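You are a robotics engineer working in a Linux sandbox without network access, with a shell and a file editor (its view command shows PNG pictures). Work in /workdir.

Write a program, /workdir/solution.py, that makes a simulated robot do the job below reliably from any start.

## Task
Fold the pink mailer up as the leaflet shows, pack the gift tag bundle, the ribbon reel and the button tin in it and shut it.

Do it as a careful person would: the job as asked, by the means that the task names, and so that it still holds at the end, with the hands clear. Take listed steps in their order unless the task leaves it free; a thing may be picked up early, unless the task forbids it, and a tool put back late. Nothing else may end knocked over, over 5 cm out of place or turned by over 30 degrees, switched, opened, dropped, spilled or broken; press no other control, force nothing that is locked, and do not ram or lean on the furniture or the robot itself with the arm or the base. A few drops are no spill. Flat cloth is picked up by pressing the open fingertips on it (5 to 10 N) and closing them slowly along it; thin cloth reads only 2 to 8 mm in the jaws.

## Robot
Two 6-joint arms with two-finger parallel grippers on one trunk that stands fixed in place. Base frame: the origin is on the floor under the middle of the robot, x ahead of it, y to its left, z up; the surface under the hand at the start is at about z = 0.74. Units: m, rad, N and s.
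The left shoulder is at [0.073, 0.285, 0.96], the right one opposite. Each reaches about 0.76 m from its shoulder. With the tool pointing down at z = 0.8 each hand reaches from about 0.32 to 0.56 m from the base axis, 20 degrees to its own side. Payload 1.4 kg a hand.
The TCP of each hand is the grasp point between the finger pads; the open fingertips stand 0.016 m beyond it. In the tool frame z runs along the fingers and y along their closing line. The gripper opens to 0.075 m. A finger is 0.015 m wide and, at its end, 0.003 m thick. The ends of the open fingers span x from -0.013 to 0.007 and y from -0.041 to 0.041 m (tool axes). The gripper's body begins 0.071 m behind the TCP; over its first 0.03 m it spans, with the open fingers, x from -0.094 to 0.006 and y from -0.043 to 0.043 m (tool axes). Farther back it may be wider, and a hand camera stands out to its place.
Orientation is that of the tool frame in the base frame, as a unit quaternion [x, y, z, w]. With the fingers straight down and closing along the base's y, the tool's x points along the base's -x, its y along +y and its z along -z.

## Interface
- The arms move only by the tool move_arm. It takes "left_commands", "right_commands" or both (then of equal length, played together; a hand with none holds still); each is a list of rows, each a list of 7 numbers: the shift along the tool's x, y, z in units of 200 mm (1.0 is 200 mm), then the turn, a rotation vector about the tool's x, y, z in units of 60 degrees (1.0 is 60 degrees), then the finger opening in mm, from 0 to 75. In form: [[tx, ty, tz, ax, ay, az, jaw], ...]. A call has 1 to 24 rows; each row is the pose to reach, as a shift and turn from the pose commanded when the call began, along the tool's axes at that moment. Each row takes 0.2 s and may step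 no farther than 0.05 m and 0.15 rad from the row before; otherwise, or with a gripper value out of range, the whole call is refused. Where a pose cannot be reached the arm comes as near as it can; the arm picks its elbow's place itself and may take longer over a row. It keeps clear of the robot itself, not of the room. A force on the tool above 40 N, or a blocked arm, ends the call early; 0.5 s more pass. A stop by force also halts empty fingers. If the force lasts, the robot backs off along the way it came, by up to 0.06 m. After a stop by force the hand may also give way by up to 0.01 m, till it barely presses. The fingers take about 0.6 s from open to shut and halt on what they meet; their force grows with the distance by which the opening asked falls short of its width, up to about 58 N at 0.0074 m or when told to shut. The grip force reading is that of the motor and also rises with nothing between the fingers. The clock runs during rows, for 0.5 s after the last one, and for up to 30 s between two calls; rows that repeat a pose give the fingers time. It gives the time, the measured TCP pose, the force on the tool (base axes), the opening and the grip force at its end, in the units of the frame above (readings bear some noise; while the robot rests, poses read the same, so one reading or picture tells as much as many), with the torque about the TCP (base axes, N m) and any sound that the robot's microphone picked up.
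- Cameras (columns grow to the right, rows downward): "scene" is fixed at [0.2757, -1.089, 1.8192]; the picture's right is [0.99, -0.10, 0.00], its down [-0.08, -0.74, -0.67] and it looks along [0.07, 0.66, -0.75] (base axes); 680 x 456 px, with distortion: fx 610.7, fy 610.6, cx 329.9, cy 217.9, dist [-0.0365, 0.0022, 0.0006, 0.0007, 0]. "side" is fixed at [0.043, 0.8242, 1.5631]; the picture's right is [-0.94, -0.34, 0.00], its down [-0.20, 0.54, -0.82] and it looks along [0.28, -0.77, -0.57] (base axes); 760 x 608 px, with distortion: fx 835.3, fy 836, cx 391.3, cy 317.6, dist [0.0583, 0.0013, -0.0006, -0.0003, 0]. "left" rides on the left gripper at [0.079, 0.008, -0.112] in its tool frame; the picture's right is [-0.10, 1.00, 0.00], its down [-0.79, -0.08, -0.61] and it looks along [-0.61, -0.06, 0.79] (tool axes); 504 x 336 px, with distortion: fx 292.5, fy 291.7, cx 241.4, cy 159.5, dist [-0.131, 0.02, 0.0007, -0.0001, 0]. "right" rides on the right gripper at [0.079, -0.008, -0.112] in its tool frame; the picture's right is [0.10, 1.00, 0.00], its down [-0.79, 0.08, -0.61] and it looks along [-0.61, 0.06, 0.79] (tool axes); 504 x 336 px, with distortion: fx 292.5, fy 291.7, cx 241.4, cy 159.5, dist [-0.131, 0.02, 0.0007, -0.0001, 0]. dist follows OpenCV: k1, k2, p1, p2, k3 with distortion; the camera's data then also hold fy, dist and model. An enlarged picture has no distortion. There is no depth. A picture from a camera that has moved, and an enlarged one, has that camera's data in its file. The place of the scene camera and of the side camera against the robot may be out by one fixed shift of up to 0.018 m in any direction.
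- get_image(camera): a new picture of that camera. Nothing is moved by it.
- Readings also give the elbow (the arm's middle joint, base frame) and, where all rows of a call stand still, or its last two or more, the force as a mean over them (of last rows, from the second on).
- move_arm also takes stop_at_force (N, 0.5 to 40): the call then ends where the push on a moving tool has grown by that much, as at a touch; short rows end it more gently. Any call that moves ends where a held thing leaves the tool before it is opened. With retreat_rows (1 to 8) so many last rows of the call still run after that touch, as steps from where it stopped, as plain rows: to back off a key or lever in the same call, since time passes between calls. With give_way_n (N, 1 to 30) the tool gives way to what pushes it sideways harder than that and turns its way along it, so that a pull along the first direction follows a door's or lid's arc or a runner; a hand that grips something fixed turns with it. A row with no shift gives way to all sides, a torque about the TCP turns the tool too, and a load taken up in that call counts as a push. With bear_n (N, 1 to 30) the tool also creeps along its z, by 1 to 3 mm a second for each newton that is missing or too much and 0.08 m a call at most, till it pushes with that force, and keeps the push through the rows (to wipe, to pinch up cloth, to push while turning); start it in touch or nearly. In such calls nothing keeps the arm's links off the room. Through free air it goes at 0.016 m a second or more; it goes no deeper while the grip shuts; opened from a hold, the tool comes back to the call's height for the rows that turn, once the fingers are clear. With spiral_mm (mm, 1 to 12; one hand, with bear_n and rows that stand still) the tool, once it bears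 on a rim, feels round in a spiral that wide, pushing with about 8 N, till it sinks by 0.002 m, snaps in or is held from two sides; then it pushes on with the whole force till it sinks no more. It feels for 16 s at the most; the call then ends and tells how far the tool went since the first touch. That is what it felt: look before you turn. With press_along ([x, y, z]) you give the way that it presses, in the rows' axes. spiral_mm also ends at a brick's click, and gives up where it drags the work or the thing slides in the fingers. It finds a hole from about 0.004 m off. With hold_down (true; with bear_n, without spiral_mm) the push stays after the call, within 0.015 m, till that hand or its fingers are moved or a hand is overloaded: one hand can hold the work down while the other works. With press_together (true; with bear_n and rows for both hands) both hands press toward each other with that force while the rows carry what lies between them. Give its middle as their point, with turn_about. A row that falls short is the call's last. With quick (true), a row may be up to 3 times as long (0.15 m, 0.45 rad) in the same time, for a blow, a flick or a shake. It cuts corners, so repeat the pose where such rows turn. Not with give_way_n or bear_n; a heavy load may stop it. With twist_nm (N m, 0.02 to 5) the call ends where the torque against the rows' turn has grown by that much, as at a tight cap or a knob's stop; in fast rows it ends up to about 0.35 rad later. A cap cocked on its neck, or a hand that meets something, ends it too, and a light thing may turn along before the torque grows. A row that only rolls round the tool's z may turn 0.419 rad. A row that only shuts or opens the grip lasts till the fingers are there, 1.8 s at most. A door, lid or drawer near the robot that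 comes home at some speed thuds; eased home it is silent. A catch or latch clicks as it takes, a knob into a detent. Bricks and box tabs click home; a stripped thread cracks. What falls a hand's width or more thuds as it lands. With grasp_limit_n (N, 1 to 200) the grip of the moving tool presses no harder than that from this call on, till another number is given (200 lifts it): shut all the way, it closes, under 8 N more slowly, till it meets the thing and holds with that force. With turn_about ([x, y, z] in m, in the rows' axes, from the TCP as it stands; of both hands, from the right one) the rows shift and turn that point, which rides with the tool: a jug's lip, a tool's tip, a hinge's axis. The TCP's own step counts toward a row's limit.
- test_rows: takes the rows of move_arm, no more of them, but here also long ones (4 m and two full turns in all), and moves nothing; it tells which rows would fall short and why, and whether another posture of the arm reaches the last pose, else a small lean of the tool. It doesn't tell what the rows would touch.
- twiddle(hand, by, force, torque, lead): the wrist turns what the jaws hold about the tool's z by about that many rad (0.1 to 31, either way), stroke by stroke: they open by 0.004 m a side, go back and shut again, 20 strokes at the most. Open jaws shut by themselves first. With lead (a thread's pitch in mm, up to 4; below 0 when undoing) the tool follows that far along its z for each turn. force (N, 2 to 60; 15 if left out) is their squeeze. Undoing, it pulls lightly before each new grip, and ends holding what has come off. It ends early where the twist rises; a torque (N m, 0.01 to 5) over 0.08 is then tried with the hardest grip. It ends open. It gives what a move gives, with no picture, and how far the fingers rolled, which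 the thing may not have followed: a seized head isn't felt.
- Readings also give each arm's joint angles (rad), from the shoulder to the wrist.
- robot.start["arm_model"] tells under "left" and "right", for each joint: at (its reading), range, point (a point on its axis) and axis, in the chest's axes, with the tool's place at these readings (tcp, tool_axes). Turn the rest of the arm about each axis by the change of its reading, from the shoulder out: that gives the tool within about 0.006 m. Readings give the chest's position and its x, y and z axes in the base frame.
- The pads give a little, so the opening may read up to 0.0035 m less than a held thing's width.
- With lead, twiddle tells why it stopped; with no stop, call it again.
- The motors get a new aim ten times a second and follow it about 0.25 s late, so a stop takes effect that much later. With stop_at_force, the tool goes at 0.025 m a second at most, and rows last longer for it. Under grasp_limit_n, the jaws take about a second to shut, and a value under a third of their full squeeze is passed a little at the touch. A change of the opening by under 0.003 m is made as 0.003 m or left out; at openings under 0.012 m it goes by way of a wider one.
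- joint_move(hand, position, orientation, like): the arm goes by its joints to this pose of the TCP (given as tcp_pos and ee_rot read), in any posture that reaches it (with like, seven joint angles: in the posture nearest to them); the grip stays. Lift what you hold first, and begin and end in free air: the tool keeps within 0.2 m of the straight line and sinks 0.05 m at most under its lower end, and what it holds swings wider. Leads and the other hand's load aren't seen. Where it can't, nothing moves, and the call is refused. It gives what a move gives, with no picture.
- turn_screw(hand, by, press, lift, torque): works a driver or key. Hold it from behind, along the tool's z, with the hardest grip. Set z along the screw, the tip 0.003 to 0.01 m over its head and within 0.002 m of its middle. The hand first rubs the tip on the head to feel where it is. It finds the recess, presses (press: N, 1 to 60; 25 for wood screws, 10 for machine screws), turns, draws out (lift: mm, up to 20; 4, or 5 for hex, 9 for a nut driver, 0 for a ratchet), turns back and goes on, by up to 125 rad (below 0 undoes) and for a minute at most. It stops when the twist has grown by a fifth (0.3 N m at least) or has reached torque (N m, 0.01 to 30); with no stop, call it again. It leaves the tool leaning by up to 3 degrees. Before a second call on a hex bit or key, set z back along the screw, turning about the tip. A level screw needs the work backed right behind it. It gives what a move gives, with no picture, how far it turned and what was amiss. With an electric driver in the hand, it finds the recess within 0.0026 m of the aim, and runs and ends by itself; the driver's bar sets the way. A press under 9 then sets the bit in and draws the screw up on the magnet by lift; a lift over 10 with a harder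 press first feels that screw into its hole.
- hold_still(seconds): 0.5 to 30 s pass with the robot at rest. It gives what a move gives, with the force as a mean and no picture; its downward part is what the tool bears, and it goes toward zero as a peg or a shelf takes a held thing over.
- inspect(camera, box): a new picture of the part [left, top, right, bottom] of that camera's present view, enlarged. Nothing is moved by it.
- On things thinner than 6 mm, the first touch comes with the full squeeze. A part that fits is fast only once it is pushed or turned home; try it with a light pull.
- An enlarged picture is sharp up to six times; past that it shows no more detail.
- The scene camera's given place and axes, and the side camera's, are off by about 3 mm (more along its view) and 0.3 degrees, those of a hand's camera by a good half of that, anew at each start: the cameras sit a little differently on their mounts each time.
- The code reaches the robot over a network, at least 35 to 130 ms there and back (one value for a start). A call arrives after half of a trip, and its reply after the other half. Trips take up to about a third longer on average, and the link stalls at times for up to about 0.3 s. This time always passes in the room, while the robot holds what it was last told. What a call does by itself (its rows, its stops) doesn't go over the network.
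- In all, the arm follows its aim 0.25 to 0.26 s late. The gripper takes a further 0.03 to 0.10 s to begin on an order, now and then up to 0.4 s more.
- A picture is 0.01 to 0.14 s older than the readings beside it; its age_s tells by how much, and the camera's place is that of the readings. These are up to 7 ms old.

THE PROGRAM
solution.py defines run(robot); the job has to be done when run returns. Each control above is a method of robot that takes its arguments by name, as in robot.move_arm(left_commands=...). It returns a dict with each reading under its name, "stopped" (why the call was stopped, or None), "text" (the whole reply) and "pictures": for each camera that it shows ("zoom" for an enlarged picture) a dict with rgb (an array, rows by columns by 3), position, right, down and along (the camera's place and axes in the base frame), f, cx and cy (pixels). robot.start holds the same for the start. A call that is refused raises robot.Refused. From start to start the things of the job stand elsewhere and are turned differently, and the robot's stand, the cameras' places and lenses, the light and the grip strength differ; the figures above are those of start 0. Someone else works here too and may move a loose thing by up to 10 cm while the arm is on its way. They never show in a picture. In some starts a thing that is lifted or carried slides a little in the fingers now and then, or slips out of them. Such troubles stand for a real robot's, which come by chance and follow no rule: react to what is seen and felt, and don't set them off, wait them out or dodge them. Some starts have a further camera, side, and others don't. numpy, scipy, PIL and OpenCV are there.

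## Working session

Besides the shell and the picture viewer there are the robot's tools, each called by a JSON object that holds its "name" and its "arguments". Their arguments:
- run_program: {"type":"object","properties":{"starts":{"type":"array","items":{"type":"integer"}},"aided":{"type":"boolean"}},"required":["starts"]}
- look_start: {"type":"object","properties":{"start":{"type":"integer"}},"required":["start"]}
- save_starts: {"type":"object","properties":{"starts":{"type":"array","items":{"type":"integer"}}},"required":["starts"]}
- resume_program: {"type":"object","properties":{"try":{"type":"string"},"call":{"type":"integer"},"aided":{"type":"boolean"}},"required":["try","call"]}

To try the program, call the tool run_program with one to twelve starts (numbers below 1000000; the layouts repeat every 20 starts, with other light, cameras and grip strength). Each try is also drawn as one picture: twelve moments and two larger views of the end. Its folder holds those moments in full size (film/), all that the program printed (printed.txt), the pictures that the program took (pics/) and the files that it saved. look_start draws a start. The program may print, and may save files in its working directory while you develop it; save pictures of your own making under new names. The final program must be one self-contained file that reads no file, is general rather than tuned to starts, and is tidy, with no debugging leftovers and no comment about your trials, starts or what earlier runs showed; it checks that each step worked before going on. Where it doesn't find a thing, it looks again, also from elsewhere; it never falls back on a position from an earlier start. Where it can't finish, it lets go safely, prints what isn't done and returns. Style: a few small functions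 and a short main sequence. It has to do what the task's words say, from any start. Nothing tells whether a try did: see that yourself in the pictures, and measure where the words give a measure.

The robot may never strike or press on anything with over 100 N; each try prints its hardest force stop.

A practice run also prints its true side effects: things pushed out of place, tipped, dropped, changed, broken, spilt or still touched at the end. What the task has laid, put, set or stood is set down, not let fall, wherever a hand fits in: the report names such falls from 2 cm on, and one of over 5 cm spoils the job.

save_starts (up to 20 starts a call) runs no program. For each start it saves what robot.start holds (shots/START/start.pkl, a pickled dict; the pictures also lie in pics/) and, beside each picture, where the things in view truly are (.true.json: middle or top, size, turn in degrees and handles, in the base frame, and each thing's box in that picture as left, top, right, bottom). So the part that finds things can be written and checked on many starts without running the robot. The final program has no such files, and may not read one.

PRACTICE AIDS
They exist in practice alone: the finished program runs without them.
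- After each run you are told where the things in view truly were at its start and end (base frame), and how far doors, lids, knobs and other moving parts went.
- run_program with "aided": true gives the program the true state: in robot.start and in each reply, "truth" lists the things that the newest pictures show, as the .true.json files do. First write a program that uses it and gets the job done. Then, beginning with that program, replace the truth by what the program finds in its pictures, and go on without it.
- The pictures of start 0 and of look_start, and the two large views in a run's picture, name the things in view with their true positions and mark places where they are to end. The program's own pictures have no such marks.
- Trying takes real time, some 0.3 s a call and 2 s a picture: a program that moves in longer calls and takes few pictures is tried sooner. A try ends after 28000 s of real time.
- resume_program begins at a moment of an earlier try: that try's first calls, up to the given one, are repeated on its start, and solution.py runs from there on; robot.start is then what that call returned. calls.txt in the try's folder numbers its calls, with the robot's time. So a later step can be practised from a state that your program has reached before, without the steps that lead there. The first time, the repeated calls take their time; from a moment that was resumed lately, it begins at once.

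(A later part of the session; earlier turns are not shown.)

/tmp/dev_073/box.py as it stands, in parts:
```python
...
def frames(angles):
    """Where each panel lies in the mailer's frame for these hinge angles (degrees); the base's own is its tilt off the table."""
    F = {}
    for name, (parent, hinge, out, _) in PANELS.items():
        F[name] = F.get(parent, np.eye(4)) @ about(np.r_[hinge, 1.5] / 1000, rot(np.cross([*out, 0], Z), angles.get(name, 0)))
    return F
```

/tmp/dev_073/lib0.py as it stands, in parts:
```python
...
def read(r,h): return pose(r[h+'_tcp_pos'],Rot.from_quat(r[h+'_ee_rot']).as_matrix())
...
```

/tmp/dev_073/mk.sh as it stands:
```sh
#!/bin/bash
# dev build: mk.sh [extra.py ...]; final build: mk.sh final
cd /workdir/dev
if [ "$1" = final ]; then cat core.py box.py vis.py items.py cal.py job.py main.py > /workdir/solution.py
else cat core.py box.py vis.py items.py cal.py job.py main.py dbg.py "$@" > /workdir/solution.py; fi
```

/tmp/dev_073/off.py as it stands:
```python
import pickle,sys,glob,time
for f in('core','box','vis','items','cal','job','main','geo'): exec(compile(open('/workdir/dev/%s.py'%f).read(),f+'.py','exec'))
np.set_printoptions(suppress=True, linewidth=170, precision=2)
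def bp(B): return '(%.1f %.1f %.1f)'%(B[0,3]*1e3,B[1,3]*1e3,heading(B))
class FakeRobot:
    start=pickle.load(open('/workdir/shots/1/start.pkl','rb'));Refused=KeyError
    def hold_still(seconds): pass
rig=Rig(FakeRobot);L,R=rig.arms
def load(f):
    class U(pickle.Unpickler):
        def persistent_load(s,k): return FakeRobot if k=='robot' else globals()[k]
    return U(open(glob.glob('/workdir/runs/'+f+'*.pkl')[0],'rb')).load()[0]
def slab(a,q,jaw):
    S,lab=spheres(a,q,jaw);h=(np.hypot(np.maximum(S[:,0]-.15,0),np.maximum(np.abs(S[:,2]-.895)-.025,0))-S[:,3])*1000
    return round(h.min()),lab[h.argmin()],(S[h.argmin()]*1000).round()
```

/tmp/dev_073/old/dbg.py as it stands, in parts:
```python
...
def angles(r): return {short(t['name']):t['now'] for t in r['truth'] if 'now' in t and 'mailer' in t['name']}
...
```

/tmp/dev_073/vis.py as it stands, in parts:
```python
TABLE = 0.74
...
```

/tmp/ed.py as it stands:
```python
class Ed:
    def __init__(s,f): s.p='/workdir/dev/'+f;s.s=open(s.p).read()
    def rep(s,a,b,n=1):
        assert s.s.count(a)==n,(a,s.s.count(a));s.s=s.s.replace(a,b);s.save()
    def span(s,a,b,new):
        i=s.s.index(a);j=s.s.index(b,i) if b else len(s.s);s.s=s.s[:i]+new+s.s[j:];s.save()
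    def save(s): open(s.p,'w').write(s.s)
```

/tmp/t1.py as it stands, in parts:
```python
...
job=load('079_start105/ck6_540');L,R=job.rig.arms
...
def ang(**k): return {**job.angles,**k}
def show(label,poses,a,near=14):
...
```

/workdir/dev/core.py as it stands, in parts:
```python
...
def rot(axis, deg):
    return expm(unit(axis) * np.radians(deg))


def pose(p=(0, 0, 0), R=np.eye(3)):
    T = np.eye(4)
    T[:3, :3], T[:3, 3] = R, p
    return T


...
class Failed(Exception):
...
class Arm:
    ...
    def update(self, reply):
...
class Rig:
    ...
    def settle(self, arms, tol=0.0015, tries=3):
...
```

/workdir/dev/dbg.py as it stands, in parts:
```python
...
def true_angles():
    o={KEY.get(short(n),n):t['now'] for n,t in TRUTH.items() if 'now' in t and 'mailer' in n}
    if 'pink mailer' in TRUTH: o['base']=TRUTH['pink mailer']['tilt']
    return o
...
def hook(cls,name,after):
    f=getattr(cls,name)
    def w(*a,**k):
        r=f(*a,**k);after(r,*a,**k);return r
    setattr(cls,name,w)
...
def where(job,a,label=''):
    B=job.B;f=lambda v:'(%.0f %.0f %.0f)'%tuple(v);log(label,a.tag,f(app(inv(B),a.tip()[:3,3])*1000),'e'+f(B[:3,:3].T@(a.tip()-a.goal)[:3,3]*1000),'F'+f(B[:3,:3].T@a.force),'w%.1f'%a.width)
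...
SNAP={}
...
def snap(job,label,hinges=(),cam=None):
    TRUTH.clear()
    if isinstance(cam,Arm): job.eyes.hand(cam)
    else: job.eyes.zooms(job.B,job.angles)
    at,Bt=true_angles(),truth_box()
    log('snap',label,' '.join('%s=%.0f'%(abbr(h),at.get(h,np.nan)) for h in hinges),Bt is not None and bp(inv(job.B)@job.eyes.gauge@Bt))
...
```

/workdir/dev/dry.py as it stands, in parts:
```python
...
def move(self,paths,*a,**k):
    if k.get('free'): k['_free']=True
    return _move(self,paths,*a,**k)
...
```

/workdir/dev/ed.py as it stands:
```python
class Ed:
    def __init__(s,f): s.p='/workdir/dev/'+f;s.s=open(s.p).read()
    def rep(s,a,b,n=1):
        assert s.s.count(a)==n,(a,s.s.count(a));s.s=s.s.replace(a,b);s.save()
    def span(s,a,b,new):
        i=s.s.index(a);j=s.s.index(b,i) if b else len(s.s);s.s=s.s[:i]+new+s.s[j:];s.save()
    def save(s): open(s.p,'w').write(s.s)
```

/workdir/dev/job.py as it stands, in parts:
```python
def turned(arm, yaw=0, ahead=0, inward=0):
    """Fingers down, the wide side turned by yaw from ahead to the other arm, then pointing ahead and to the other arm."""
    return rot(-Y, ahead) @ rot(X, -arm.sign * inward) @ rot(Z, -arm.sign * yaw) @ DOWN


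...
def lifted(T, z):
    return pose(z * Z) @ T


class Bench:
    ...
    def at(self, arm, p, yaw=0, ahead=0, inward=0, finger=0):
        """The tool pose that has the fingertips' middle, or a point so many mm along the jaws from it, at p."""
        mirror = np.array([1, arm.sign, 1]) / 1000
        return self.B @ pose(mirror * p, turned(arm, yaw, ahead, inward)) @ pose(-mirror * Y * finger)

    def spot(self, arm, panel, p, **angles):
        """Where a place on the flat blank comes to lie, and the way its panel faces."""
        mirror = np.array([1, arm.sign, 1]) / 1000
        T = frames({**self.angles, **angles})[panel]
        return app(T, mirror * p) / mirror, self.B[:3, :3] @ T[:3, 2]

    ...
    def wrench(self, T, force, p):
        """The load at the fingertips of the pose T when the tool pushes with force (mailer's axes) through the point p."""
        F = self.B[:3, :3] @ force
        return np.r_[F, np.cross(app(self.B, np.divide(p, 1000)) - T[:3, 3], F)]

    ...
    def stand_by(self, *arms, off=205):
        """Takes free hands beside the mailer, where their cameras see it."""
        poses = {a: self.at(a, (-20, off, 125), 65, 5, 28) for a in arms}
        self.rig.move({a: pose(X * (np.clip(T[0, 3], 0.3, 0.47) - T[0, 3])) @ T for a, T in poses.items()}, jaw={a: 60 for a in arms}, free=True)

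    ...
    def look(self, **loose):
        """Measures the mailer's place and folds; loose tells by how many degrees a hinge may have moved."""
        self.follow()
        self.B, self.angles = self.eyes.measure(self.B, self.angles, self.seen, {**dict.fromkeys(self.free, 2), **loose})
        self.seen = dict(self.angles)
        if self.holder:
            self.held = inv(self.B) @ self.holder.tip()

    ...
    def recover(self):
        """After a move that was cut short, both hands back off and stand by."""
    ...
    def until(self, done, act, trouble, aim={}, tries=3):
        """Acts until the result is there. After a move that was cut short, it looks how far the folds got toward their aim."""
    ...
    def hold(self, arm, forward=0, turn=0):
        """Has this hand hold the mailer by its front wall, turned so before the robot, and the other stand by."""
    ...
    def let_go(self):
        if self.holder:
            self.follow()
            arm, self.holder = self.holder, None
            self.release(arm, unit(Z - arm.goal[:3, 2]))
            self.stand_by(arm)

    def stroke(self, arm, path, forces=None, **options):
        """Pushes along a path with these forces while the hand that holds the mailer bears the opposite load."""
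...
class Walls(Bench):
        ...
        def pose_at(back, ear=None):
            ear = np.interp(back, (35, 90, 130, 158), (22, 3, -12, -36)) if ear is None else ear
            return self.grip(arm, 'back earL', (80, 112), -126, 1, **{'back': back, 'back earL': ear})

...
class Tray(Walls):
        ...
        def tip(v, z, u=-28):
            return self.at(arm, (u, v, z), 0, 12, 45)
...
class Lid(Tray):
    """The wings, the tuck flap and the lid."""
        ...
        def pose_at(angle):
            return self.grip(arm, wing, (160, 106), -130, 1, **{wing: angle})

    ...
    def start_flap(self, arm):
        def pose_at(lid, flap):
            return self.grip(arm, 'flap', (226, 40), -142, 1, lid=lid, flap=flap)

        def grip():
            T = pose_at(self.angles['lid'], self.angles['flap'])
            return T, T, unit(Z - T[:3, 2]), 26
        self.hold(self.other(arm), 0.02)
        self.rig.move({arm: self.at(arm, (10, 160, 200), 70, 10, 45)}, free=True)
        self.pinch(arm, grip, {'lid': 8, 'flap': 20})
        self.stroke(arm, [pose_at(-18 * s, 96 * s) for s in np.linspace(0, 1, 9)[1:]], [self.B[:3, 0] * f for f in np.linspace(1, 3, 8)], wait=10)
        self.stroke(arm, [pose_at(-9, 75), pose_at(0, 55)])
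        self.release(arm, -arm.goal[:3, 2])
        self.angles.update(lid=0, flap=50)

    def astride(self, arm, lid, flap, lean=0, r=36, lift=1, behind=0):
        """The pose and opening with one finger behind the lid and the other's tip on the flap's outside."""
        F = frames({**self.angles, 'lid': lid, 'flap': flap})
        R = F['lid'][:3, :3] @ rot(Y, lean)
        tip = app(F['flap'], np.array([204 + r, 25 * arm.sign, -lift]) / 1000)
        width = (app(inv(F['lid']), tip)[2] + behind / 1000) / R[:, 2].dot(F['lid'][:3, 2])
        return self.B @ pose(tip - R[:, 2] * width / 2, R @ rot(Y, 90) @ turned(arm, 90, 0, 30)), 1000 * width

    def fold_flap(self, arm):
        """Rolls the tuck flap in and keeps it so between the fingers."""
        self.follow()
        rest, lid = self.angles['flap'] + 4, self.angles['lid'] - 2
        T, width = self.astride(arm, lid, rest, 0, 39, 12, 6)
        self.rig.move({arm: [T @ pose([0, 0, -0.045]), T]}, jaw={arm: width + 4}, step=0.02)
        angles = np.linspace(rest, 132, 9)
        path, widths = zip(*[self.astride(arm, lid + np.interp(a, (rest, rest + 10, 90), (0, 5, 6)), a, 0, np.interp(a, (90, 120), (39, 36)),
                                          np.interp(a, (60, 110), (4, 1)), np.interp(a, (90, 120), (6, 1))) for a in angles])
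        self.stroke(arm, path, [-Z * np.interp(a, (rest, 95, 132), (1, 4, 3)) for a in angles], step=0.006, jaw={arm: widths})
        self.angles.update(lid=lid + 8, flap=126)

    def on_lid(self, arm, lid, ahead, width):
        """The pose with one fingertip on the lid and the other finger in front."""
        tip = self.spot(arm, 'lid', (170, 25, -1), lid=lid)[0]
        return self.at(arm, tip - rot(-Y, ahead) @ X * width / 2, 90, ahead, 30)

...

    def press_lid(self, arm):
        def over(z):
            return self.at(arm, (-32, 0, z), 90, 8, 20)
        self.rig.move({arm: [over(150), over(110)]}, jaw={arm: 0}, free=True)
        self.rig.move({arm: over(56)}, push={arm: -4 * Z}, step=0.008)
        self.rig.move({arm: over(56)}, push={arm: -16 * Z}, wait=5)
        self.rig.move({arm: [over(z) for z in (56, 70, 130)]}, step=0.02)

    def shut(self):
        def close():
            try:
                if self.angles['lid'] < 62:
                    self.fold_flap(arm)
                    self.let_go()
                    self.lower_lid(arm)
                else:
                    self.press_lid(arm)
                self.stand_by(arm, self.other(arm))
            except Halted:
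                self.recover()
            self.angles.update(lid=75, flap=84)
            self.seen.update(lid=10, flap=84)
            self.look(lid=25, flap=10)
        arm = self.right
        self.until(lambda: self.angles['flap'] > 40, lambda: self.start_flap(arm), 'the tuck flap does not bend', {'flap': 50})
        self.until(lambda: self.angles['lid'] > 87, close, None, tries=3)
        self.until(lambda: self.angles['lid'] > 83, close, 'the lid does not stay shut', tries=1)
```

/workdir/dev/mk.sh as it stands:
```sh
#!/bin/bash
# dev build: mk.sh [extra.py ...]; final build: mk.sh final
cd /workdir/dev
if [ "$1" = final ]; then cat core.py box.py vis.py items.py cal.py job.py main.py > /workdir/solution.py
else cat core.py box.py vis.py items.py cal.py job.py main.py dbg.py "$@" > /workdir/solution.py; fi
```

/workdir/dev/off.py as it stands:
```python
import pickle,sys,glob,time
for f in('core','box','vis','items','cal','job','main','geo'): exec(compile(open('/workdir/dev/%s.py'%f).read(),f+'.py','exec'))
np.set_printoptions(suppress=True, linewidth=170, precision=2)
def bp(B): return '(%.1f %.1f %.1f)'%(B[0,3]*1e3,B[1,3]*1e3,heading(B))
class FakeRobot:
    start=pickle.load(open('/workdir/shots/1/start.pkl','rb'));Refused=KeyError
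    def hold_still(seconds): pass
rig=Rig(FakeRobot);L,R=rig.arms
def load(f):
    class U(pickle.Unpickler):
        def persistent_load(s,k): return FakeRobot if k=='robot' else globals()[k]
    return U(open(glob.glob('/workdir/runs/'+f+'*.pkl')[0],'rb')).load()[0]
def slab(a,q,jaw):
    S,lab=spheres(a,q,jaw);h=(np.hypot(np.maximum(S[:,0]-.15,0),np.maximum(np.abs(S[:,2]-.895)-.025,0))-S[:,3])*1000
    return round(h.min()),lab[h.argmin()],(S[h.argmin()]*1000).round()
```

```bash
cd /workdir/dev; cat > /tmp/t2.py <<'E'
__name__='x'
exec(open('/tmp/t1.py').read())
def deep(arm,lid,depth=43,inward=30,v=25,w=31):
    return job.B@frames(ang(lid=lid))['lid']@pose(np.array([204-depth,v*arm.sign,w/2])/1000,rot(Y,90)@turned(arm,90,0,inward)),w
for x in(0.40,0.42,0.46):
  job.B=pose([x,0,TABLE])
  for inward in(30,40,50):
    for lid in(0,30,62,68):
        show('x %.2f in %d lid %d'%(x,inward,lid),{R:deep(R,lid,inward=inward)},ang(lid=lid,flap=144),6)
job.B=pose([.42,0,TABLE])
for yaw,ahead,inward in((0,10,25),(0,25,25),(90,10,30),(45,10,25),(45,0,20),(-45,10,25)):
    for lid in(62,91):
        p=job.spot(L,'lid',(192,45,-1),lid=lid)[0]
        show('yaw %d %d %d lid %d'%(yaw,ahead,inward,lid),{L:(job.at(L,p,yaw,ahead,inward),0),R:deep(R,62,inward=40)},ang(lid=62,flap=144),-20)
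E
python3 /tmp/t2.py
```

```text
(435.0 -1.8 0.1) left {'base': 0, 'front': 89, 'back': 89, 'lid': -1, 'flap': 0, 'front earL': 90, 'back earL': 90, 'outerL': 90, 'topL': 90, 'innerL': 90, 'wingL': 98, 'front earR': 90, 'back earR': 90, 'outerR': 90, 'topR': 90, 'innerR': 90, 'wingR': 98}
x 0.40 in 30 lid 0 |R J4:43 lid:finger -0 flap:finger -0
x 0.40 in 30 lid 30 |R J3:50 lid:finger -0 flap:finger -0
x 0.40 in 30 lid 62 |R J4:20 lid:finger -0 flap:finger -0
x 0.40 in 30 lid 68 |R J4:9 chest:j4 8 front:finger -2 lid:finger 0 flap:finger -0
x 0.40 in 40 lid 0 |R J5:53 lid:finger -0 flap:finger -0
x 0.40 in 40 lid 30 |R J3:44 lid:finger -0 flap:finger -0
x 0.40 in 40 lid 62 |R J4:10 lid:finger -0 flap:finger -0
x 0.40 in 40 lid 68 |R J4:9 UNREACH(0 5) chest:j4 20 front:finger 0 lid:finger 0 flap:finger -1
x 0.40 in 50 lid 0 |R J5:43 lid:finger -0 flap:finger -0 wingR:finger 5
x 0.40 in 50 lid 30 |R J3:40 lid:finger -0 flap:finger -0 wingR:finger 5
x 0.40 in 50 lid 62 |R J4:9 UNREACH(0 3) lid:finger 0 flap:finger -1
x 0.40 in 50 lid 68 |R J4:9 UNREACH(0 7) front:finger 2 lid:finger 0 flap:finger -2
x 0.42 in 30 lid 0 |R J4:40 lid:finger -0 flap:finger -0
x 0.42 in 30 lid 30 |R J3:54 lid:finger -0 flap:finger -0
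x 0.42 in 30 lid 62 |R J4:22 lid:finger -0 flap:finger -0
x 0.42 in 30 lid 68 |R J4:9 chest:j4 16 front:finger -2 lid:finger -0 flap:finger -0
x 0.42 in 40 lid 0 |R J4:50 lid:finger -0 flap:finger -0
x 0.42 in 40 lid 30 |R J3:48 lid:finger -0 flap:finger -0
x 0.42 in 40 lid 62 |R J4:13 lid:finger -0 flap:finger -0
x 0.42 in 40 lid 68 |R J4:9 UNREACH(0 4) front:finger -1 lid:finger 0 flap:finger -1
x 0.42 in 50 lid 0 |R J5:43 lid:finger -0 flap:finger -0 wingR:finger 5
x 0.42 in 50 lid 30 |R J3:44 lid:finger -0 flap:finger -0 wingR:finger 5
x 0.42 in 50 lid 62 |R J4:9 front:finger 5 lid:finger 0 flap:finger -0
x 0.42 in 50 lid 68 |R J4:9 UNREACH(0 6) front:finger -0 lid:finger 0 flap:finger -1
x 0.46 in 30 lid 0 |R J4:31 lid:finger -0 flap:finger -0
x 0.46 in 30 lid 30 |R J6:58 lid:finger -0 flap:finger -0
x 0.46 in 30 lid 62 |R J4:27 lid:finger -0 flap:finger -0
x 0.46 in 30 lid 68 |R J4:14 front:finger -2 lid:finger -0 flap:finger -0
x 0.46 in 40 lid 0 |R J4:42 lid:finger -0 flap:finger -0
x 0.46 in 40 lid 30 |R J6:56 lid:finger -0 flap:finger -0
x 0.46 in 40 lid 62 |R J4:19 lid:finger -0 flap:finger -0
x 0.46 in 40 lid 68 |R J4:9 front:finger -4 lid:finger 0 flap:finger -0
x 0.46 in 50 lid 0 |R J5:42 lid:finger -0 flap:finger -0 wingR:finger 5
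x 0.46 in 50 lid 30 |R J3:54 lid:finger -0 flap:finger -0 wingR:finger 5
x 0.46 in 50 lid 62 |R J4:13 front:finger 4 lid:finger -0 flap:finger -0 wingR:finger 5
x 0.46 in 50 lid 68 |R J4:9 UNREACH(0 3) front:finger -4 lid:finger 0 flap:finger -1 topR:finger 5 innerR:finger 5
yaw 0 10 25 lid 62 |L J4:59 |R J4:13 || 61 finger/finger
yaw 0 10 25 lid 91 |L J3:65 |R J4:13 || 53 rail/finger
yaw 0 25 25 lid 62 |L J3:56 |R J4:13 || 59 rail/finger
yaw 0 25 25 lid 91 |L J3:50 |R J4:13 || 42 rail/finger
yaw 90 10 30 lid 62 |L J3:63 |R J4:13 || 44 finger/finger
yaw 90 10 30 lid 91 |L J3:56 |R J4:13 || 10 finger/finger
yaw 45 10 25 lid 62 |L J4:59 |R J4:13 || 57 finger/finger
yaw 45 10 25 lid 91 |L J3:66 |R J4:13 || 41 rail/finger
yaw 45 0 20 lid 62 |L J4:41 |R J4:13 || 56 finger/finger
yaw 45 0 20 lid 91 |L J4:50 |R J4:13 || 45 finger/finger
yaw -45 10 25 lid 62 |L J6:48 |R J4:13 || 59 finger/finger
yaw -45 10 25 lid 91 |L J6:47 |R J4:13 || 58 cam/finger
```

```bash
cd /workdir/dev; mkdir -p old/v079; cp *.py old/v079/
cat > e1.py <<'E'
from ed import Ed
j=Ed('job.py')
j.rep("""        self.stroke(arm, [pose_at(-18 * s, 96 * s) for s in np.linspace(0, 1, 9)[1:]], [self.B[:3, 0] * f for f in np.linspace(1, 3, 8)], wait=10)
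        self.stroke(arm, [pose_at(-9, 75), pose_at(0, 55)])
""","""        self.stroke(arm, [pose_at(-33 * s, 96 * s) for s in np.linspace(0, 1, 9)[1:]], [self.B[:3, 0] * f for f in np.linspace(1, 3, 8)], wait=10)
        self.stroke(arm, [pose_at(-15, 75), pose_at(3, 55)])
""")
j.rep("""        self.angles.update(lid=lid + 8, flap=126)
""","""        self.stroke(arm, [self.round_lid(arm, lid + 6)], [-2 * Z], step=0.005, jaw={arm: 31})
        self.stroke(arm, [arm.goal])
        self.angles.update(lid=lid + 6, flap=143)
""")
j.span("    def on_lid(","    def press_lid(",'''    def round_lid(self, arm, lid):
        """The pose that has the lid and its rolled flap deep between the fingers."""
        place = np.array([161, 25 * arm.sign, 15.5]) / 1000
        return self.B @ frames({**self.angles, 'lid': lid})['lid'] @ pose(place, rot(Y, 90) @ turned(arm, 90, 0, 30))

    def lower_lid(self, arm):
        """Swings the lid down between the fingers till the flap is behind the front wall; the other hand takes the lid over and presses it home."""
        def on_lid(lid, up=0):
            return self.at(other, self.spot(other, 'lid', (191, 40, -1), lid=lid)[0] + up * Z, 20, 12, 22)
        rig, other = self.rig, self.other(arm)
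        path = [self.round_lid(arm, a) for a in np.linspace(self.angles['lid'], 63, 8)[1:]]
        rig.move({arm: path}, push={arm: [self.wrench(T, -Z, (-51, 25 * arm.sign, 0)) for T in path]}, step=0.01, wait=2)
        self.angles.update(lid=61, flap=143)
        self.seen.update(lid=40, flap=143)
        self.look(lid=10, flap=5)
        lid = self.angles['lid']
        rig.move({other: [on_lid(lid, 55), on_lid(lid, 18)]}, jaw={other: 0}, free=True)
        rig.settle([other], 0.003, 2)
        rig.move({other: on_lid(lid)}, step=0.006)
        rig.move({other: on_lid(68)}, push={other: -4 * Z}, step=0.004)
        rig.move({arm: [arm.tip() @ pose([0, 0, -d]) for d in (0.02, 0.06, 0.09)]}, jaw={arm: 38}, step=0.01)
        rig.move({other: [on_lid(a) for a in (80, 92)]}, push={other: -5 * Z}, step=0.005)
        rig.move({other: other.goal}, push={other: -14 * Z}, wait=4)
        rig.move({other: [on_lid(92, z) for z in (0, 15, 70)]}, step=0.015)

''')
E
python3 e1.py
cat > x1.py <<'E'
TRACE|={'lower_lid','press_lid','fold_flap','start_flap'}
SNAP.update(lower_lid=('lid','flap'),fold_flap=('lid','flap'),start_flap=('lid','flap'))
_shut=Lid.shut
class Enough(Failed): pass
def once(r,self,*a):
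    self.stand_by(*self.rig.arms);self.rig.robot.hold_still(seconds=3);snap(self,'end',('lid','flap','wingL','wingR','base'));raise Enough('once')
hook(Lid,'lower_lid',once)
E
./mk.sh x1.py; python3 dry.py 0.66 | tail -30
```

```text
survey                     arms=6(finger/finger)
find/step_aside            joint=9(LJ4)
flip_front                 joint=9(RJ4)
raise_base                 arms=14(rail/finger) box=14(Rfinger:front [-116.  -25.   25.]) boxleaf=6()
raise_base/stand_by        boxleaf=6()
fold_front/pinch           boxleaf=6()
fold_front/bend            table=-7(Rrail)
let_go/release             arms=-1(finger/finger)
let_go/stand_by            arms=14(finger/finger)
hold/stand_by              joint=9(LJ4)
fold_ear                   joint=9(LJ4)
seat_tab                   arms=13(finger/finger) box=11(Lfinger:flap [ -5.  81. 104.])
put_in                     boxrail=9(Rrail:wingL [-2. 54.  7.]) boxj5=12(Rj5:flap [ -2. -54.   7.]) boxfinger=-1(Rfinger:innerR [ -4. -68.  27.])
stow/stand_by              joint=9(LJ4)
pack/stand_by              joint=9(LJ4)
fold_flap                  arms=11(j5/finger) joint=9(RJ4)
lower_lid                  box=13(Lfinger:lid [-23.  40. 117.])
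rows 2374.0 -> 474.8 s
```

{"name": "resume_program", "arguments": {"try": "079_start105", "call": 540, "aided": true}}

```text
start 105: the program ran to its end; ended at 817 s after 76 calls; force stops 0; side effects: none; picture: runs/080_start105/film.png
truly, at the start (base frame, m): pink mailer middle [0.342, -0.164, 0.741], turned -57.0 degrees; gift tag bundle middle [0.496, 0.129, 0.748], turned -170.0 degrees; pink mailer inside top [0.345, -0.162, 0.743], turned -57.0 degrees; ribbon reel middle [0.337, -0.568, 0.748], turned -93.0 degrees; button tin middle [0.55, -0.471, 0.748], turned -31.0 degrees; pink mailer left inner wall middle [0.244, -0.014, 0.741], turned to -0.0 degrees (shut 90.0, open 0.0); pink mailer left wall top middle [0.26, -0.039, 0.741], turned to -0.0 degrees (shut 90.0, open 0.0); pink mailer left outer wall middle [0.276, -0.064, 0.741], turned to -0.0 degrees (shut 90.0, open 0.0); pink mailer left back ear middle [0.344, -0.028, 0.741], turned to 0.0 degrees (shut 90.0, open 0.0); pink mailer left front ear middle [0.216, -0.112, 0.741], turned to -0.0 degrees (shut 90.0, open 0.0); pink mailer left lid wing middle [0.416, 0.005, 0.741], turned to 0.0 degrees (shut 90.0, open 0.0); pink mailer back wall middle [0.407, -0.121, 0.741], turned to -0.0 degrees (shut 90.0, open 0.0); pink mailer right front ear middle [0.339, -0.3, 0.741], turned to -0.0 degrees (shut 90.0, open 0.0); pink mailer front wall middle [0.277, -0.207, 0.741], turned to 0.0 degrees (shut 90.0, open 0.0); pink mailer lid middle [0.471, -0.08, 0.741], turned to -0.0 degrees (shut 90.0, open 0.0); pink mailer right outer wall middle [0.407, -0.265, 0.741], turned to -0.0 degrees (shut 90.0, open 0.0)
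truly, at the end (base frame, m): pink mailer middle [0.377, -0.06, 0.741], turned -74.0 degrees; gift tag bundle middle [0.36, -0.063, 0.751], turned -164.0 degrees; pink mailer inside top [0.381, -0.059, 0.743], turned -74.0 degrees; ribbon reel middle [0.337, -0.013, 0.751], turned 16.0 degrees; button tin middle [0.365, -0.112, 0.751], turned 78.0 degrees; pink mailer right lid wing middle [0.41, -0.133, 0.831], turned to 97.8 degrees (shut 90.0, open 0.0); pink mailer right wall top middle [0.402, -0.146, 0.794], turned to 91.6 degrees (shut 90.0, open 0.0); pink mailer right outer wall middle [0.403, -0.15, 0.768], turned to 89.5 degrees (shut 90.0, open 0.0); pink mailer tuck flap middle [0.361, -0.064, 0.876], turned to 81.1 degrees (shut 90.0, open 0.0); pink mailer lid middle [0.404, -0.052, 0.839], turned to 27.0 degrees (shut 90.0, open 0.0); pink mailer front wall middle [0.327, -0.074, 0.768], turned to 89.7 degrees (shut 90.0, open 0.0); pink mailer left lid wing middle [0.365, 0.02, 0.831], turned to 97.3 degrees (shut 90.0, open 0.0); pink mailer left wall top middle [0.352, 0.027, 0.795], turned to 81.2 degrees (shut 90.0, open 0.0); pink mailer back wall middle [0.426, -0.045, 0.768], turned to 90.2 degrees (shut 90.0, open 0.0); pink mailer left outer wall middle [0.351, 0.03, 0.768], turned to 89.5 degrees (shut 90.0, open 0.0); pink mailer left inner wall middle [0.353, 0.023, 0.77], turned to 97.9 degrees (shut 90.0, open 0.0)
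truly, parts that move: pink mailer left inner wall turns from 90 (shut) to 0 (open) degrees: -0 at the start, -1.1 to 109.7 on the way, 97.9 at the end; pink mailer left wall top turns from 90 (shut) to 0 (open) degrees: -0 at the start, -1.3 to 98.7 on the way, 81.2 at the end; pink mailer left outer wall turns from 90 (shut) to 0 (open) degrees: -0 at the start, -0 to 90.5 on the way, 89.5 at the end; pink mailer left back ear turns from 90 (shut) to 0 (open) degrees: 0 at the start, -41.5 to 152.7 on the way, 89.5 at the end; pink mailer left front ear turns from 90 (shut) to 0 (open) degrees: -0 at the start, -49.2 to 160 on the way, 89.4 at the end; pink mailer left lid wing turns from 90 (shut) to 0 (open) degrees: 0 at the start, -28.4 to 172 on the way, 97.3 at the end; pink mailer back wall turns from 90 (shut) to 0 (open) degrees: -0 at the start, -0 to 151 on the way, 90.2 at the end; pink mailer right front ear turns from 90 (shut) to 0 (open) degrees: -0 at the start, -49.2 to 162.2 on the way, 89.4 at the end
FAILED once @ shut/close/once
```

```bash
cd /workdir/runs; cut -c1-150 080_start105/log.txt
```

```text
 540 RESUMED /workdir/runs/079_start105/ck6_540.json 0.0476
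 541 ~start_flap:1289 R (10 -163 197) e(-0 -3 -3) F(-1 2 -4) w60.5
 543 snap start_flap lid=-2 flap=nan (-0.3 -0.1 -0.2)
 544 ~start_flap:1290 R (62 -55 216) e(5 -0 -3) F(1 -1 1) w26.5
 546 snap start_flap lid=-2 flap=1 (-0.3 -0.1 -0.2)
 547 ~start_flap:1290 R (56 -40 171) e(-1 0 -5) F(12 3 2) w26.5
 549 snap start_flap lid=-2 flap=1 (-0.3 -0.1 -0.2)
 550 ~start_flap:1290 R (59 -40 172) e(2 0 -4) F(2 1 -4) w2.1
 552 snap start_flap lid=-2 flap=-0 (-0.3 -0.1 -0.2)
 552 pinched shut/start_flap R (59 -40 172) e(2 0 -4) F(2 1 -4) w2.1
 554 ~start_flap:1291 R (91 -41 152) e(3 -1 5) F(-1 -1 5) w2.1
 556 snap start_flap lid=-21 flap=90 (-0.3 -0.1 -0.2)
 557 ~start_flap:1292 R (31 -39 167) e(2 1 1) F(6 4 -0) w2.1
 559 snap start_flap lid=0 flap=54 (-0.3 -0.1 -0.2)
 560 ~start_flap:1293 R (31 -41 166) e(2 -1 0) F(5 4 -3) w22.1
 562 snap start_flap lid=-3 flap=53 (-0.3 -0.1 -0.2)
 563 ~start_flap:1293 R (-21 -86 203) e(2 3 3) F(4 5 -2) w22.1
 565 snap start_flap lid=-5 flap=49 (-0.3 -0.1 -0.2)
 566 ~fold_flap:1309 R (57 -22 189) e(6 3 0) F(-9 -5 -4) w35.2
 568 snap fold_flap lid=-5 flap=49 (-1.8 -0.9 -0.5)
 569 ~fold_flap:1313 R (30 -27 132) e(-5 -2 1) F(-3 -3 6) w28.8
 571 snap fold_flap lid=7 flap=132 (-1.8 -0.9 -0.5)
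 572 ~fold_flap:1314 R (35 -24 113) e(0 1 3) F(-0 -0 6) w29.4
 574 snap fold_flap lid=4 flap=145 (-1.8 -0.9 -0.5)
 575 ~fold_flap:1315 R (36 -24 112) e(1 1 2) F(-9 -4 -1) w29.4
 577 snap fold_flap lid=3 flap=145 (-1.8 -0.9 -0.5)
 580 CK ck6_580 lower_lid t=788
 581 ~lower_lid:1329 R (-4 -23 71) e(0 2 2) F(2 1 4) w29.4
 583 snap lower_lid lid=58 flap=146 (-6.7 -4.7 0.5)
 587 look lower_lid/look (429.1 -5.0 1.0) moved(-7.2 -3.8 0.6) err(-0.5 1.0 0.1) lid=59/58 flap=143/146
 588 ~lower_lid:1334 L (-28 40 116) e(-4 -0 -1) F(0 0 3) w0.0
 590 snap lower_lid lid=58 flap=146 (0.5 -1.0 -0.1)
 591 ~lower_lid:1335 L (-21 38 118) e(3 -2 1) F(-7 5 -0) w0.0
 592 ~lower_lid:1335 L (-24 40 118) e(-0 -0 1) F(-3 1 -0) w0.0
 593 ~lower_lid:1336 L (-21 38 102) e(3 -2 2) F(1 -0 3) w0.0
 595 snap lower_lid lid=58 flap=145 (0.5 -1.0 -0.1)
 596 ~lower_lid:1337 L (-21 39 89) e(9 -1 2) F(2 -0 7) w0.0
 598 snap lower_lid lid=63 flap=145 (-3.5 -0.9 3.9)
 599 ~lower_lid:1338 R (-71 -64 99) e(-2 2 -4) F(3 1 -6) w38.6
 601 snap lower_lid lid=39 flap=130 (-59.4 -38.2 8.9)
 602 ~lower_lid:1339 L (-43 50 37) e(-6 10 -14) F(1 0 3) w0.0
 604 snap lower_lid lid=40 flap=139 (-77.9 -40.6 12.9)
 605 ~lower_lid:1340 L (-58 61 34) e(-22 21 -18) F(-0 1 3) w0.0
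 607 snap lower_lid lid=40 flap=143 (-83.8 -39.6 17.9)
 608 ~lower_lid:1341 L (-34 44 120) e(3 4 -2) F(-0 0 -4) w0.0
 610 snap lower_lid lid=40 flap=131 (-66.1 -45.0 7.9)
 614 snap end lid=27 flap=81 wL=97 wR=98 base=0 (-48.5 -56.0 14.9)
 616 FAILED once @ shut/close/once t=817 real=216 wR=98 tR=92 oR=90 feR=89 iR=88 beR=89 flap=81 lid=27 front=90 wL=97 tL=81 back=90 oL=90 base=0
```

```bash
cd /workdir/dev; cat > /tmp/t2.py <<'E'
__name__='x'
exec(open('/tmp/t1.py').read())
for x in(.42,.48):
  job.B=pose([x,0,TABLE])
  for yaw,ahead,inward,v in((90,10,30,45),(90,10,38,52),(90,0,38,52),(90,-4,30,52),(-90,10,20,45),(-90,0,10,45)):
    for lid in(62,72,91):
        p=job.spot(L,'lid',(188,v,-1),lid=lid)[0]- rot(-Y, ahead) @ X * 12
        show('yaw %d %d %d lid %d'%(yaw,ahead,inward,lid),{L:(job.at(L,p,yaw,ahead,inward),24),R:(job.round_lid(R,63)@pose([0,0,-(lid-62)*.003]),31)},ang(lid=62,flap=144),-20)
E
python3 /tmp/t2.py
```

```text
(435.0 -1.8 0.1) left {'base': 0, 'front': 89, 'back': 89, 'lid': -1, 'flap': 0, 'front earL': 90, 'back earL': 90, 'outerL': 90, 'topL': 90, 'innerL': 90, 'wingL': 98, 'front earR': 90, 'back earR': 90, 'outerR': 90, 'topR': 90, 'innerR': 90, 'wingR': 98}
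yaw 90 10 30 lid 62 |L J3:61 |R J4:20 || 17 finger/finger
yaw 90 10 30 lid 72 |L J3:58 |R J4:19 || 22 finger/finger
yaw 90 10 30 lid 91 |L J3:54 |R J3:11 || 52 finger/finger
yaw 90 10 38 lid 62 |L J3:54 |R J4:20 || 28 finger/finger
yaw 90 10 38 lid 72 |L J3:52 |R J4:19 || 33 finger/finger
yaw 90 10 38 lid 91 |L J3:49 |R J3:11 || 70 finger/finger
yaw 90 0 38 lid 62 |L J5:55 |R J4:20 || 36 finger/finger
yaw 90 0 38 lid 72 |L J5:55 |R J4:19 || 49 finger/finger
yaw 90 0 38 lid 91 |L J5:55 |R J3:11 || 82 finger/finger
yaw 90 -4 30 lid 62 |L J4:49 |R J4:20 || 35 finger/finger
yaw 90 -4 30 lid 72 |L J4:52 |R J4:19 || 49 finger/finger
yaw 90 -4 30 lid 91 |L J4:58 |R J3:11 || 71 finger/finger
yaw -90 10 20 lid 62 |L J6:6 UNREACH(0 4) |R J4:20 || 42 finger/finger
yaw -90 10 20 lid 72 |L J6:6 UNREACH(0 4) |R J4:19 || 66 cam/rail
yaw -90 10 20 lid 91 |L J6:6 UNREACH(0 5) |R J3:11 || 66 cam/finger
yaw -90 0 10 lid 62 |L J6:6 UNREACH(0 6) |R J4:20 || 40 finger/finger
yaw -90 0 10 lid 72 |L J6:6 UNREACH(0 6) |R J4:19 || 64 finger/finger
yaw -90 0 10 lid 91 |L J6:6 UNREACH(0 7) |R J3:11 || 75 cam/finger
yaw 90 10 30 lid 62 |L J6:59 |R J4:27 || 17 finger/finger
yaw 90 10 30 lid 72 |L J6:60 |R J4:25 || 22 finger/finger
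yaw 90 10 30 lid 91 |L J6:60 |R J3:20 || 52 finger/finger
yaw 90 10 38 lid 62 |L J6:57 |R J4:27 || 28 finger/finger
yaw 90 10 38 lid 72 |L J6:58 |R J4:25 || 33 finger/finger
yaw 90 10 38 lid 91 |L J6:58 |R J3:20 || 70 finger/finger
yaw 90 0 38 lid 62 |L J4:52 |R J4:27 || 36 finger/finger
yaw 90 0 38 lid 72 |L J5:54 |R J4:25 || 49 finger/finger
yaw 90 0 38 lid 91 |L J5:54 |R J3:20 || 82 finger/finger
yaw 90 -4 30 lid 62 |L J4:39 |R J4:27 || 35 finger/finger
yaw 90 -4 30 lid 72 |L J4:43 |R J4:25 || 49 finger/finger
yaw 90 -4 30 lid 91 |L J4:49 |R J3:20 || 71 finger/finger
yaw -90 10 20 lid 62 |L J6:6 |R J4:27 || 40 finger/finger
yaw -90 10 20 lid 72 |L J6:6 |R J4:25 || 64 finger/finger
yaw -90 10 20 lid 91 |L J6:6 UNREACH(0 1) |R J3:20 || 65 cam/finger
yaw -90 0 10 lid 62 |L J6:6 UNREACH(0 3) |R J4:27 || 38 finger/finger
yaw -90 0 10 lid 72 |L J6:6 UNREACH(0 3) |R J4:25 || 61 finger/finger
yaw -90 0 10 lid 91 |L J6:6 UNREACH(0 3) |R J3:20 || 74 cam/finger
```

```bash
cd /workdir/dev; cat > e1.py <<'E'
from ed import Ed
j=Ed('job.py')
j.rep("pose_at(-33 * s, 96 * s)","pose_at(-18 * s, 96 * s)")
j.rep("[pose_at(-15, 75), pose_at(3, 55)]","[pose_at(-9, 75), pose_at(0, 55)]")
j.rep("""            return self.at(other, self.spot(other, 'lid', (191, 40, -1), lid=lid)[0] + up * Z, 20, 12, 22)
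""","""            return self.at(other, self.spot(other, 'lid', (187, 48, -1), lid=lid)[0] + [-13, 0, 3 + up], 90, 2, 38)
""")
j.rep("jaw={other: 0}, free=True)\n        rig.settle([other], 0.003, 2)","jaw={other: 26}, free=True)\n        rig.settle([other], 0.002, 2)")
j.rep("on_lid(68)}, push={other: -4 * Z}","on_lid(68)}, push={other: -4.5 * Z}")
j.rep("""        rig.move({arm: [arm.tip() @ pose([0, 0, -d]) for d in (0.02, 0.06, 0.09)]}, jaw={arm: 38}, step=0.01)
""","""        rig.move({arm: arm.tip() @ pose([0, 0, -0.02])}, jaw={arm: 38}, step=0.005)
        rig.move({arm: arm.goal @ pose([0, 0, -0.02])}, step=0.005)
        rig.move({arm: arm.goal @ pose([0, 0, -0.04])}, step=0.01)
""")
E
python3 e1.py
cat > x1.py <<'E'
TRACE|={'lower_lid','press_lid'}
SNAP.update(lower_lid=('lid','flap'))
def _both(r,self,commands,*a,**k):
    if 'lower_lid' in {f.name for f in traceback.extract_stack()} and list(commands)==[JOB[0].right]: where(JOB[0],JOB[0].left,'   other')
hook(Rig,'play',_both)
def once(r,self,*a):
    self.stand_by(*self.rig.arms);self.rig.robot.hold_still(seconds=3);snap(self,'end',('lid','flap','wingL','wingR','base'));raise Failed('once')
hook(Lid,'lower_lid',once)
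E
./mk.sh x1.py
```

```text
(no output)
```

{"name": "resume_program", "arguments": {"try": "079_start105", "call": 540, "aided": true}}

```text
start 105: the program ran to its end; ended at 820 s after 59 calls; force stops 0; side effects: none; picture: runs/081_start105/film.png
truly, at the start (base frame, m): pink mailer middle [0.342, -0.164, 0.741], turned -57.0 degrees; gift tag bundle middle [0.496, 0.129, 0.748], turned -170.0 degrees; pink mailer inside top [0.345, -0.162, 0.743], turned -57.0 degrees; ribbon reel middle [0.337, -0.568, 0.748], turned -93.0 degrees; button tin middle [0.55, -0.471, 0.748], turned -31.0 degrees; pink mailer left inner wall middle [0.244, -0.014, 0.741], turned to -0.0 degrees (shut 90.0, open 0.0); pink mailer left wall top middle [0.26, -0.039, 0.741], turned to -0.0 degrees (shut 90.0, open 0.0); pink mailer left outer wall middle [0.276, -0.064, 0.741], turned to -0.0 degrees (shut 90.0, open 0.0); pink mailer left back ear middle [0.344, -0.028, 0.741], turned to 0.0 degrees (shut 90.0, open 0.0); pink mailer left front ear middle [0.216, -0.112, 0.741], turned to -0.0 degrees (shut 90.0, open 0.0); pink mailer left lid wing middle [0.416, 0.005, 0.741], turned to 0.0 degrees (shut 90.0, open 0.0); pink mailer back wall middle [0.407, -0.121, 0.741], turned to -0.0 degrees (shut 90.0, open 0.0); pink mailer right front ear middle [0.339, -0.3, 0.741], turned to -0.0 degrees (shut 90.0, open 0.0); pink mailer front wall middle [0.277, -0.207, 0.741], turned to 0.0 degrees (shut 90.0, open 0.0); pink mailer lid middle [0.471, -0.08, 0.741], turned to -0.0 degrees (shut 90.0, open 0.0); pink mailer right outer wall middle [0.407, -0.265, 0.741], turned to -0.0 degrees (shut 90.0, open 0.0)
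truly, at the end (base frame, m): pink mailer middle [0.41, -0.029, 0.741], turned -91.0 degrees; gift tag bundle middle [0.402, -0.036, 0.751], turned 176.0 degrees; pink mailer inside top [0.414, -0.029, 0.743], turned -91.0 degrees; ribbon reel middle [0.404, 0.022, 0.751], turned -5.0 degrees; button tin middle [0.404, -0.079, 0.751], turned 59.0 degrees; pink mailer right lid wing middle [0.414, -0.108, 0.824], turned to 97.9 degrees (shut 90.0, open 0.0); pink mailer right wall top middle [0.409, -0.119, 0.794], turned to 91.4 degrees (shut 90.0, open 0.0); pink mailer right outer wall middle [0.409, -0.122, 0.768], turned to 89.5 degrees (shut 90.0, open 0.0); pink mailer left lid wing middle [0.416, 0.051, 0.823], turned to 96.6 degrees (shut 90.0, open 0.0); pink mailer left wall top middle [0.41, 0.062, 0.795], turned to 81.2 degrees (shut 90.0, open 0.0); pink mailer tuck flap middle [0.38, -0.028, 0.863], turned to 80.3 degrees (shut 90.0, open 0.0); pink mailer left outer wall middle [0.41, 0.065, 0.768], turned to 89.5 degrees (shut 90.0, open 0.0); pink mailer lid middle [0.43, -0.029, 0.834], turned to 36.7 degrees (shut 90.0, open 0.0); pink mailer left inner wall middle [0.41, 0.058, 0.77], turned to 97.9 degrees (shut 90.0, open 0.0); pink mailer left back ear middle [0.439, 0.061, 0.766], turned to 89.4 degrees (shut 90.0, open 0.0); pink mailer front wall middle [0.358, -0.028, 0.768], turned to 89.4 degrees (shut 90.0, open 0.0)
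truly, parts that move: pink mailer left inner wall turns from 90 (shut) to 0 (open) degrees: -0 at the start, -0 to 97.9 on the way, 97.9 at the end; pink mailer left wall top turns from 90 (shut) to 0 (open) degrees: -0 at the start, -0 to 81.3 on the way, 81.2 at the end; pink mailer left outer wall turns from 90 (shut) to 0 (open) degrees: -0 at the start, -0 to 89.5 on the way, 89.5 at the end; pink mailer left back ear turns from 90 (shut) to 0 (open) degrees: 0 at the start, 0 to 89.4 on the way, 89.4 at the end; pink mailer left front ear turns from 90 (shut) to 0 (open) degrees: -0 at the start, -0 to 89.4 on the way, 89.4 at the end; pink mailer left lid wing turns from 90 (shut) to 0 (open) degrees: 0 at the start, 0 to 97.5 on the way, 96.6 at the end; pink mailer back wall turns from 90 (shut) to 0 (open) degrees: -0 at the start, -0 to 91.5 on the way, 91.4 at the end; pink mailer right front ear turns from 90 (shut) to 0 (open) degrees: -0 at the start, -0 to -0 on the way, -0 at the end
FAILED once @ shut/close/once
```

```bash
cd /workdir/runs; cut -c1-150 081_start105/log.txt
```

```text
 540 RESUMED /workdir/runs/079_start105/ck6_540.json 0.0473
 544 pinched shut/start_flap R (57 -40 174) e(0 -0 -2) F(-3 -1 -0) w2.1
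 556 CK ck6_556 lower_lid t=786
 557 ~lower_lid:1329 R (-4 -24 69) e(0 1 1) F(2 1 4) w31.3
 559 snap lower_lid lid=58 flap=143 (-7.9 -2.6 0.6)
 559    other L (-23 208 127) e(-3 3 2) F(-7 0 -1) w59.6
 563 look lower_lid/look (428.7 -3.3 1.1) moved(-7.9 -1.9 0.8) err(-0.0 0.7 0.2) lid=58/58 flap=143/143 tL=90/81 iL=90/98
 564 ~lower_lid:1334 L (-33 48 118) e(-1 0 -2) F(0 0 3) w25.5
 566 snap lower_lid lid=58 flap=142 (0.0 -0.7 -0.2)
 567 ~lower_lid:1335 L (-30 46 120) e(3 -2 -0) F(5 -1 -2) w25.5
 568 ~lower_lid:1335 L (-34 49 119) e(-1 1 -1) F(7 -3 -1) w25.5
 569 ~lower_lid:1336 L (-30 47 105) e(3 -1 3) F(0 0 3) w25.5
 571 snap lower_lid lid=58 flap=142 (0.0 -0.7 -0.2)
 572 ~lower_lid:1337 L (-30 48 91) e(10 -0 2) F(4 -0 6) w25.8
 574 snap lower_lid lid=60 flap=142 (-1.0 -0.7 -0.2)
 575 ~lower_lid:1338 R (-14 -29 71) e(-0 4 -4) F(5 3 -3) w38.9
 577 snap lower_lid lid=58 flap=129 (-9.1 -7.5 -1.2)
 577    other L (-30 44 92) e(9 -4 3) F(1 -2 6) w26.0
 578 ~lower_lid:1339 R (-30 -38 76) e(-1 5 -7) F(7 3 -11) w38.9
 580 snap lower_lid lid=57 flap=130 (-23.4 -20.2 -6.2)
 580    other L (-38 37 93) e(1 -11 4) F(1 -2 8) w26.7
 581 ~lower_lid:1340 R (-61 -56 94) e(-1 6 -6) F(6 4 -9) w38.6
 583 snap lower_lid lid=57 flap=132 (-47.6 -46.6 -16.2)
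 583    other L (-48 26 97) e(-9 -22 8) F(-1 -3 7) w27.1
 584 STOP close/lower_lid stopped in row 2 (right hand): the held thing left the tool;
 585 ~lower_lid:1341 L (-44 32 67) e(2 -16 11) F(-1 -1 12) w25.5
 587 snap lower_lid lid=80 flap=97 (-15.7 -36.4 -6.2)
 588 ~lower_lid:1342 L (-47 36 62) e(-2 -12 7) F(-0 -3 19) w25.5
 590 snap lower_lid lid=81 flap=97 (-15.7 -36.4 -6.2)
 591 ~lower_lid:1343 L (-51 49 123) e(-5 1 -2) F(-1 -1 -4) w25.5
 593 snap lower_lid lid=59 flap=99 (-17.5 -25.3 -3.2)
 597 snap end lid=37 flap=80 wL=97 wR=98 base=0 (-14.5 -27.4 -2.2)
 599 FAILED once @ shut/close/once t=819 real=197 wR=98 tR=91 oR=90 iR=88 wL=97 tL=81 flap=80 oL=90 lid=37 iL=98 beL=89 base=0
```

```bash
cd /workdir/dev
cat > e1.py <<'E'
from ed import Ed
j=Ed('job.py')
j.span("    def round_lid(","    def press_lid(",'''    def round_lid(self, arm, lid, off=0):
        """The pose that has the lid and its rolled flap deep between the fingers."""
        place = np.array([161, 25 * arm.sign, 15.5 + off]) / 1000
        return self.B @ frames({**self.angles, 'lid': lid})['lid'] @ pose(place, rot(Y, 90) @ turned(arm, 90, 0, 30))

    def start_lid(self, arm):
        """Swings the lid well down between the fingers, so that its crease gives, and lets it come back."""
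        rig = self.rig
        self.hold(self.other(arm), 0.02)
        self.fold_flap(arm)
        self.let_go()
        path = [self.round_lid(arm, a) for a in np.linspace(self.angles['lid'], 64, 8)[1:]]
        rig.move({arm: path}, push={arm: [self.wrench(T, -Z, (-51, 25 * arm.sign, 0)) for T in path]}, step=0.01, wait=12)
        rig.move({arm: [self.round_lid(arm, a) for a in (54, 44, 34)]}, step=0.01)
        rig.move({arm: self.round_lid(arm, 34, 13)}, jaw={arm: [66]}, step=0.003, wait=1)
        rig.move({arm: arm.goal @ pose([0, 0, -0.065])}, step=0.015)
        self.stand_by(arm)
        self.angles.update(lid=30, flap=82)
        self.look(lid=12, flap=12)

    def lower_lid(self, arm):
        """Takes the corner of lid and flap between the fingertips, squeezes the flap in on the way down, lets it go behind the front wall and presses the lid home."""
        def descend(*keys):
            path, widths = zip(*[self.astride(arm, lid, flap, lid - ahead, 30, 0) for lid, flap, ahead, _ in keys])
            rig.move({arm: [T @ pose([0, 0, -0.003]) for T in path]}, jaw={arm: widths}, push={arm: [-k[3] * Z for k in keys]}, step=0.004)

        def on_lid(lid, ahead, width):
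            tip = self.spot(arm, 'lid', (175, 25, -1), lid=lid)[0]
            return self.at(arm, tip - rot(-Y, ahead) @ X * width / 2, 90, ahead, 30)
        rig, lid, flap = self.rig, self.angles['lid'], self.angles['flap']
        T, width = self.astride(arm, lid, flap, lid + 3, 30, 0, 3)
        rig.move({arm: [lifted(T, 0.045), lifted(T, 0.018)]}, jaw={arm: width}, free=True)
        rig.settle([arm], 0.002, 2)
        descend((lid, flap, -3, 0), ((lid + 48) / 2, flap, -2, 1.2), (48, 86, 0, 1.8))
        descend((53, 105, 8, 2), (57, 125, 20, 2))
        descend((63, 125, 26, 2.3), (69, 125, 32, 2.7))
        keys = np.array([(71, 20, 30, 3), (73, 8, 31, 3.3), (76, -2, 34, 3.8)])
        rig.move({arm: [on_lid(*k[:3]) for k in keys]}, jaw={arm: keys[:, 2]}, push={arm: [-k[3] * Z for k in keys]}, step=0.004)
        keys = np.array([(84, -2, 42, 4.5), (92, -2, 42, 5)])
        rig.move({arm: [on_lid(*k[:3]) for k in keys]}, jaw={arm: keys[:, 2]}, push={arm: [-k[3] * Z for k in keys]}, step=0.004)
        rig.move({arm: arm.goal}, push={arm: -14 * Z}, wait=4)
        rig.move({arm: [lifted(arm.goal, z) for z in (0, 0.015, 0.1)]}, step=0.015)

''')
j.span("    def shut(self):",None,'''    def shut(self):
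        def close():
            try:
                if self.angles['lid'] < 62:
                    self.lower_lid(arm)
                else:
                    self.press_lid(arm)
                self.stand_by(arm, self.other(arm))
            except Halted:
                self.recover()
            self.angles.update(lid=75, flap=84)
            self.seen.update(lid=10, flap=84)
            self.look(lid=25, flap=10)
        arm = self.right
        self.until(lambda: self.angles['flap'] > 40, lambda: self.start_flap(arm), 'the tuck flap does not bend', {'flap': 50})
        self.until(lambda: self.angles['lid'] > 18, lambda: self.start_lid(arm), 'the lid does not bend', {'lid': 30, 'flap': 82})
        self.until(lambda: self.angles['lid'] > 87, close, None, tries=3)
        self.until(lambda: self.angles['lid'] > 83, close, 'the lid does not stay shut', tries=1)
''')
E
python3 e1.py
cat > x1.py <<'E'
TRACE|={'lower_lid','press_lid'}
SNAP.update(lower_lid=('lid','flap'))
N=[0]
def once(r,self,*a):
    self.stand_by(*self.rig.arms);self.rig.robot.hold_still(seconds=3);snap(self,'end',('lid','flap','wingL','wingR','base'));N[0]+=1
    if true_angles().get('lid',0)>85 or N[0]>1: raise Failed('once')
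hook(Lid,'lower_lid',once)
E
./mk.sh x1.py; python3 dry.py 0.66 | tail -6;python3 dry.py 0.77 | tail -5
```

```text
stow/stand_by              joint=9(LJ4)
pack/stand_by              joint=9(LJ4)
start_flap                 arms=3(finger/finger)
fold_flap                  arms=11(j5/finger) joint=9(RJ4)
lower_lid                  box=11(Rfinger:lid [ -6. -25. 148.])
rows 2428.5 -> 485.70000000000005 s
start_flap                 arms=3(finger/finger)
start_flap/pinch           joint=9(RJ4)
fold_flap                  jump=7(L) arms=13(j5/finger) joint=8(RJ4)
lower_lid                  box=11(Rfinger:lid [ -6. -25. 148.])
rows 2440.5 -> 488.1 s
```

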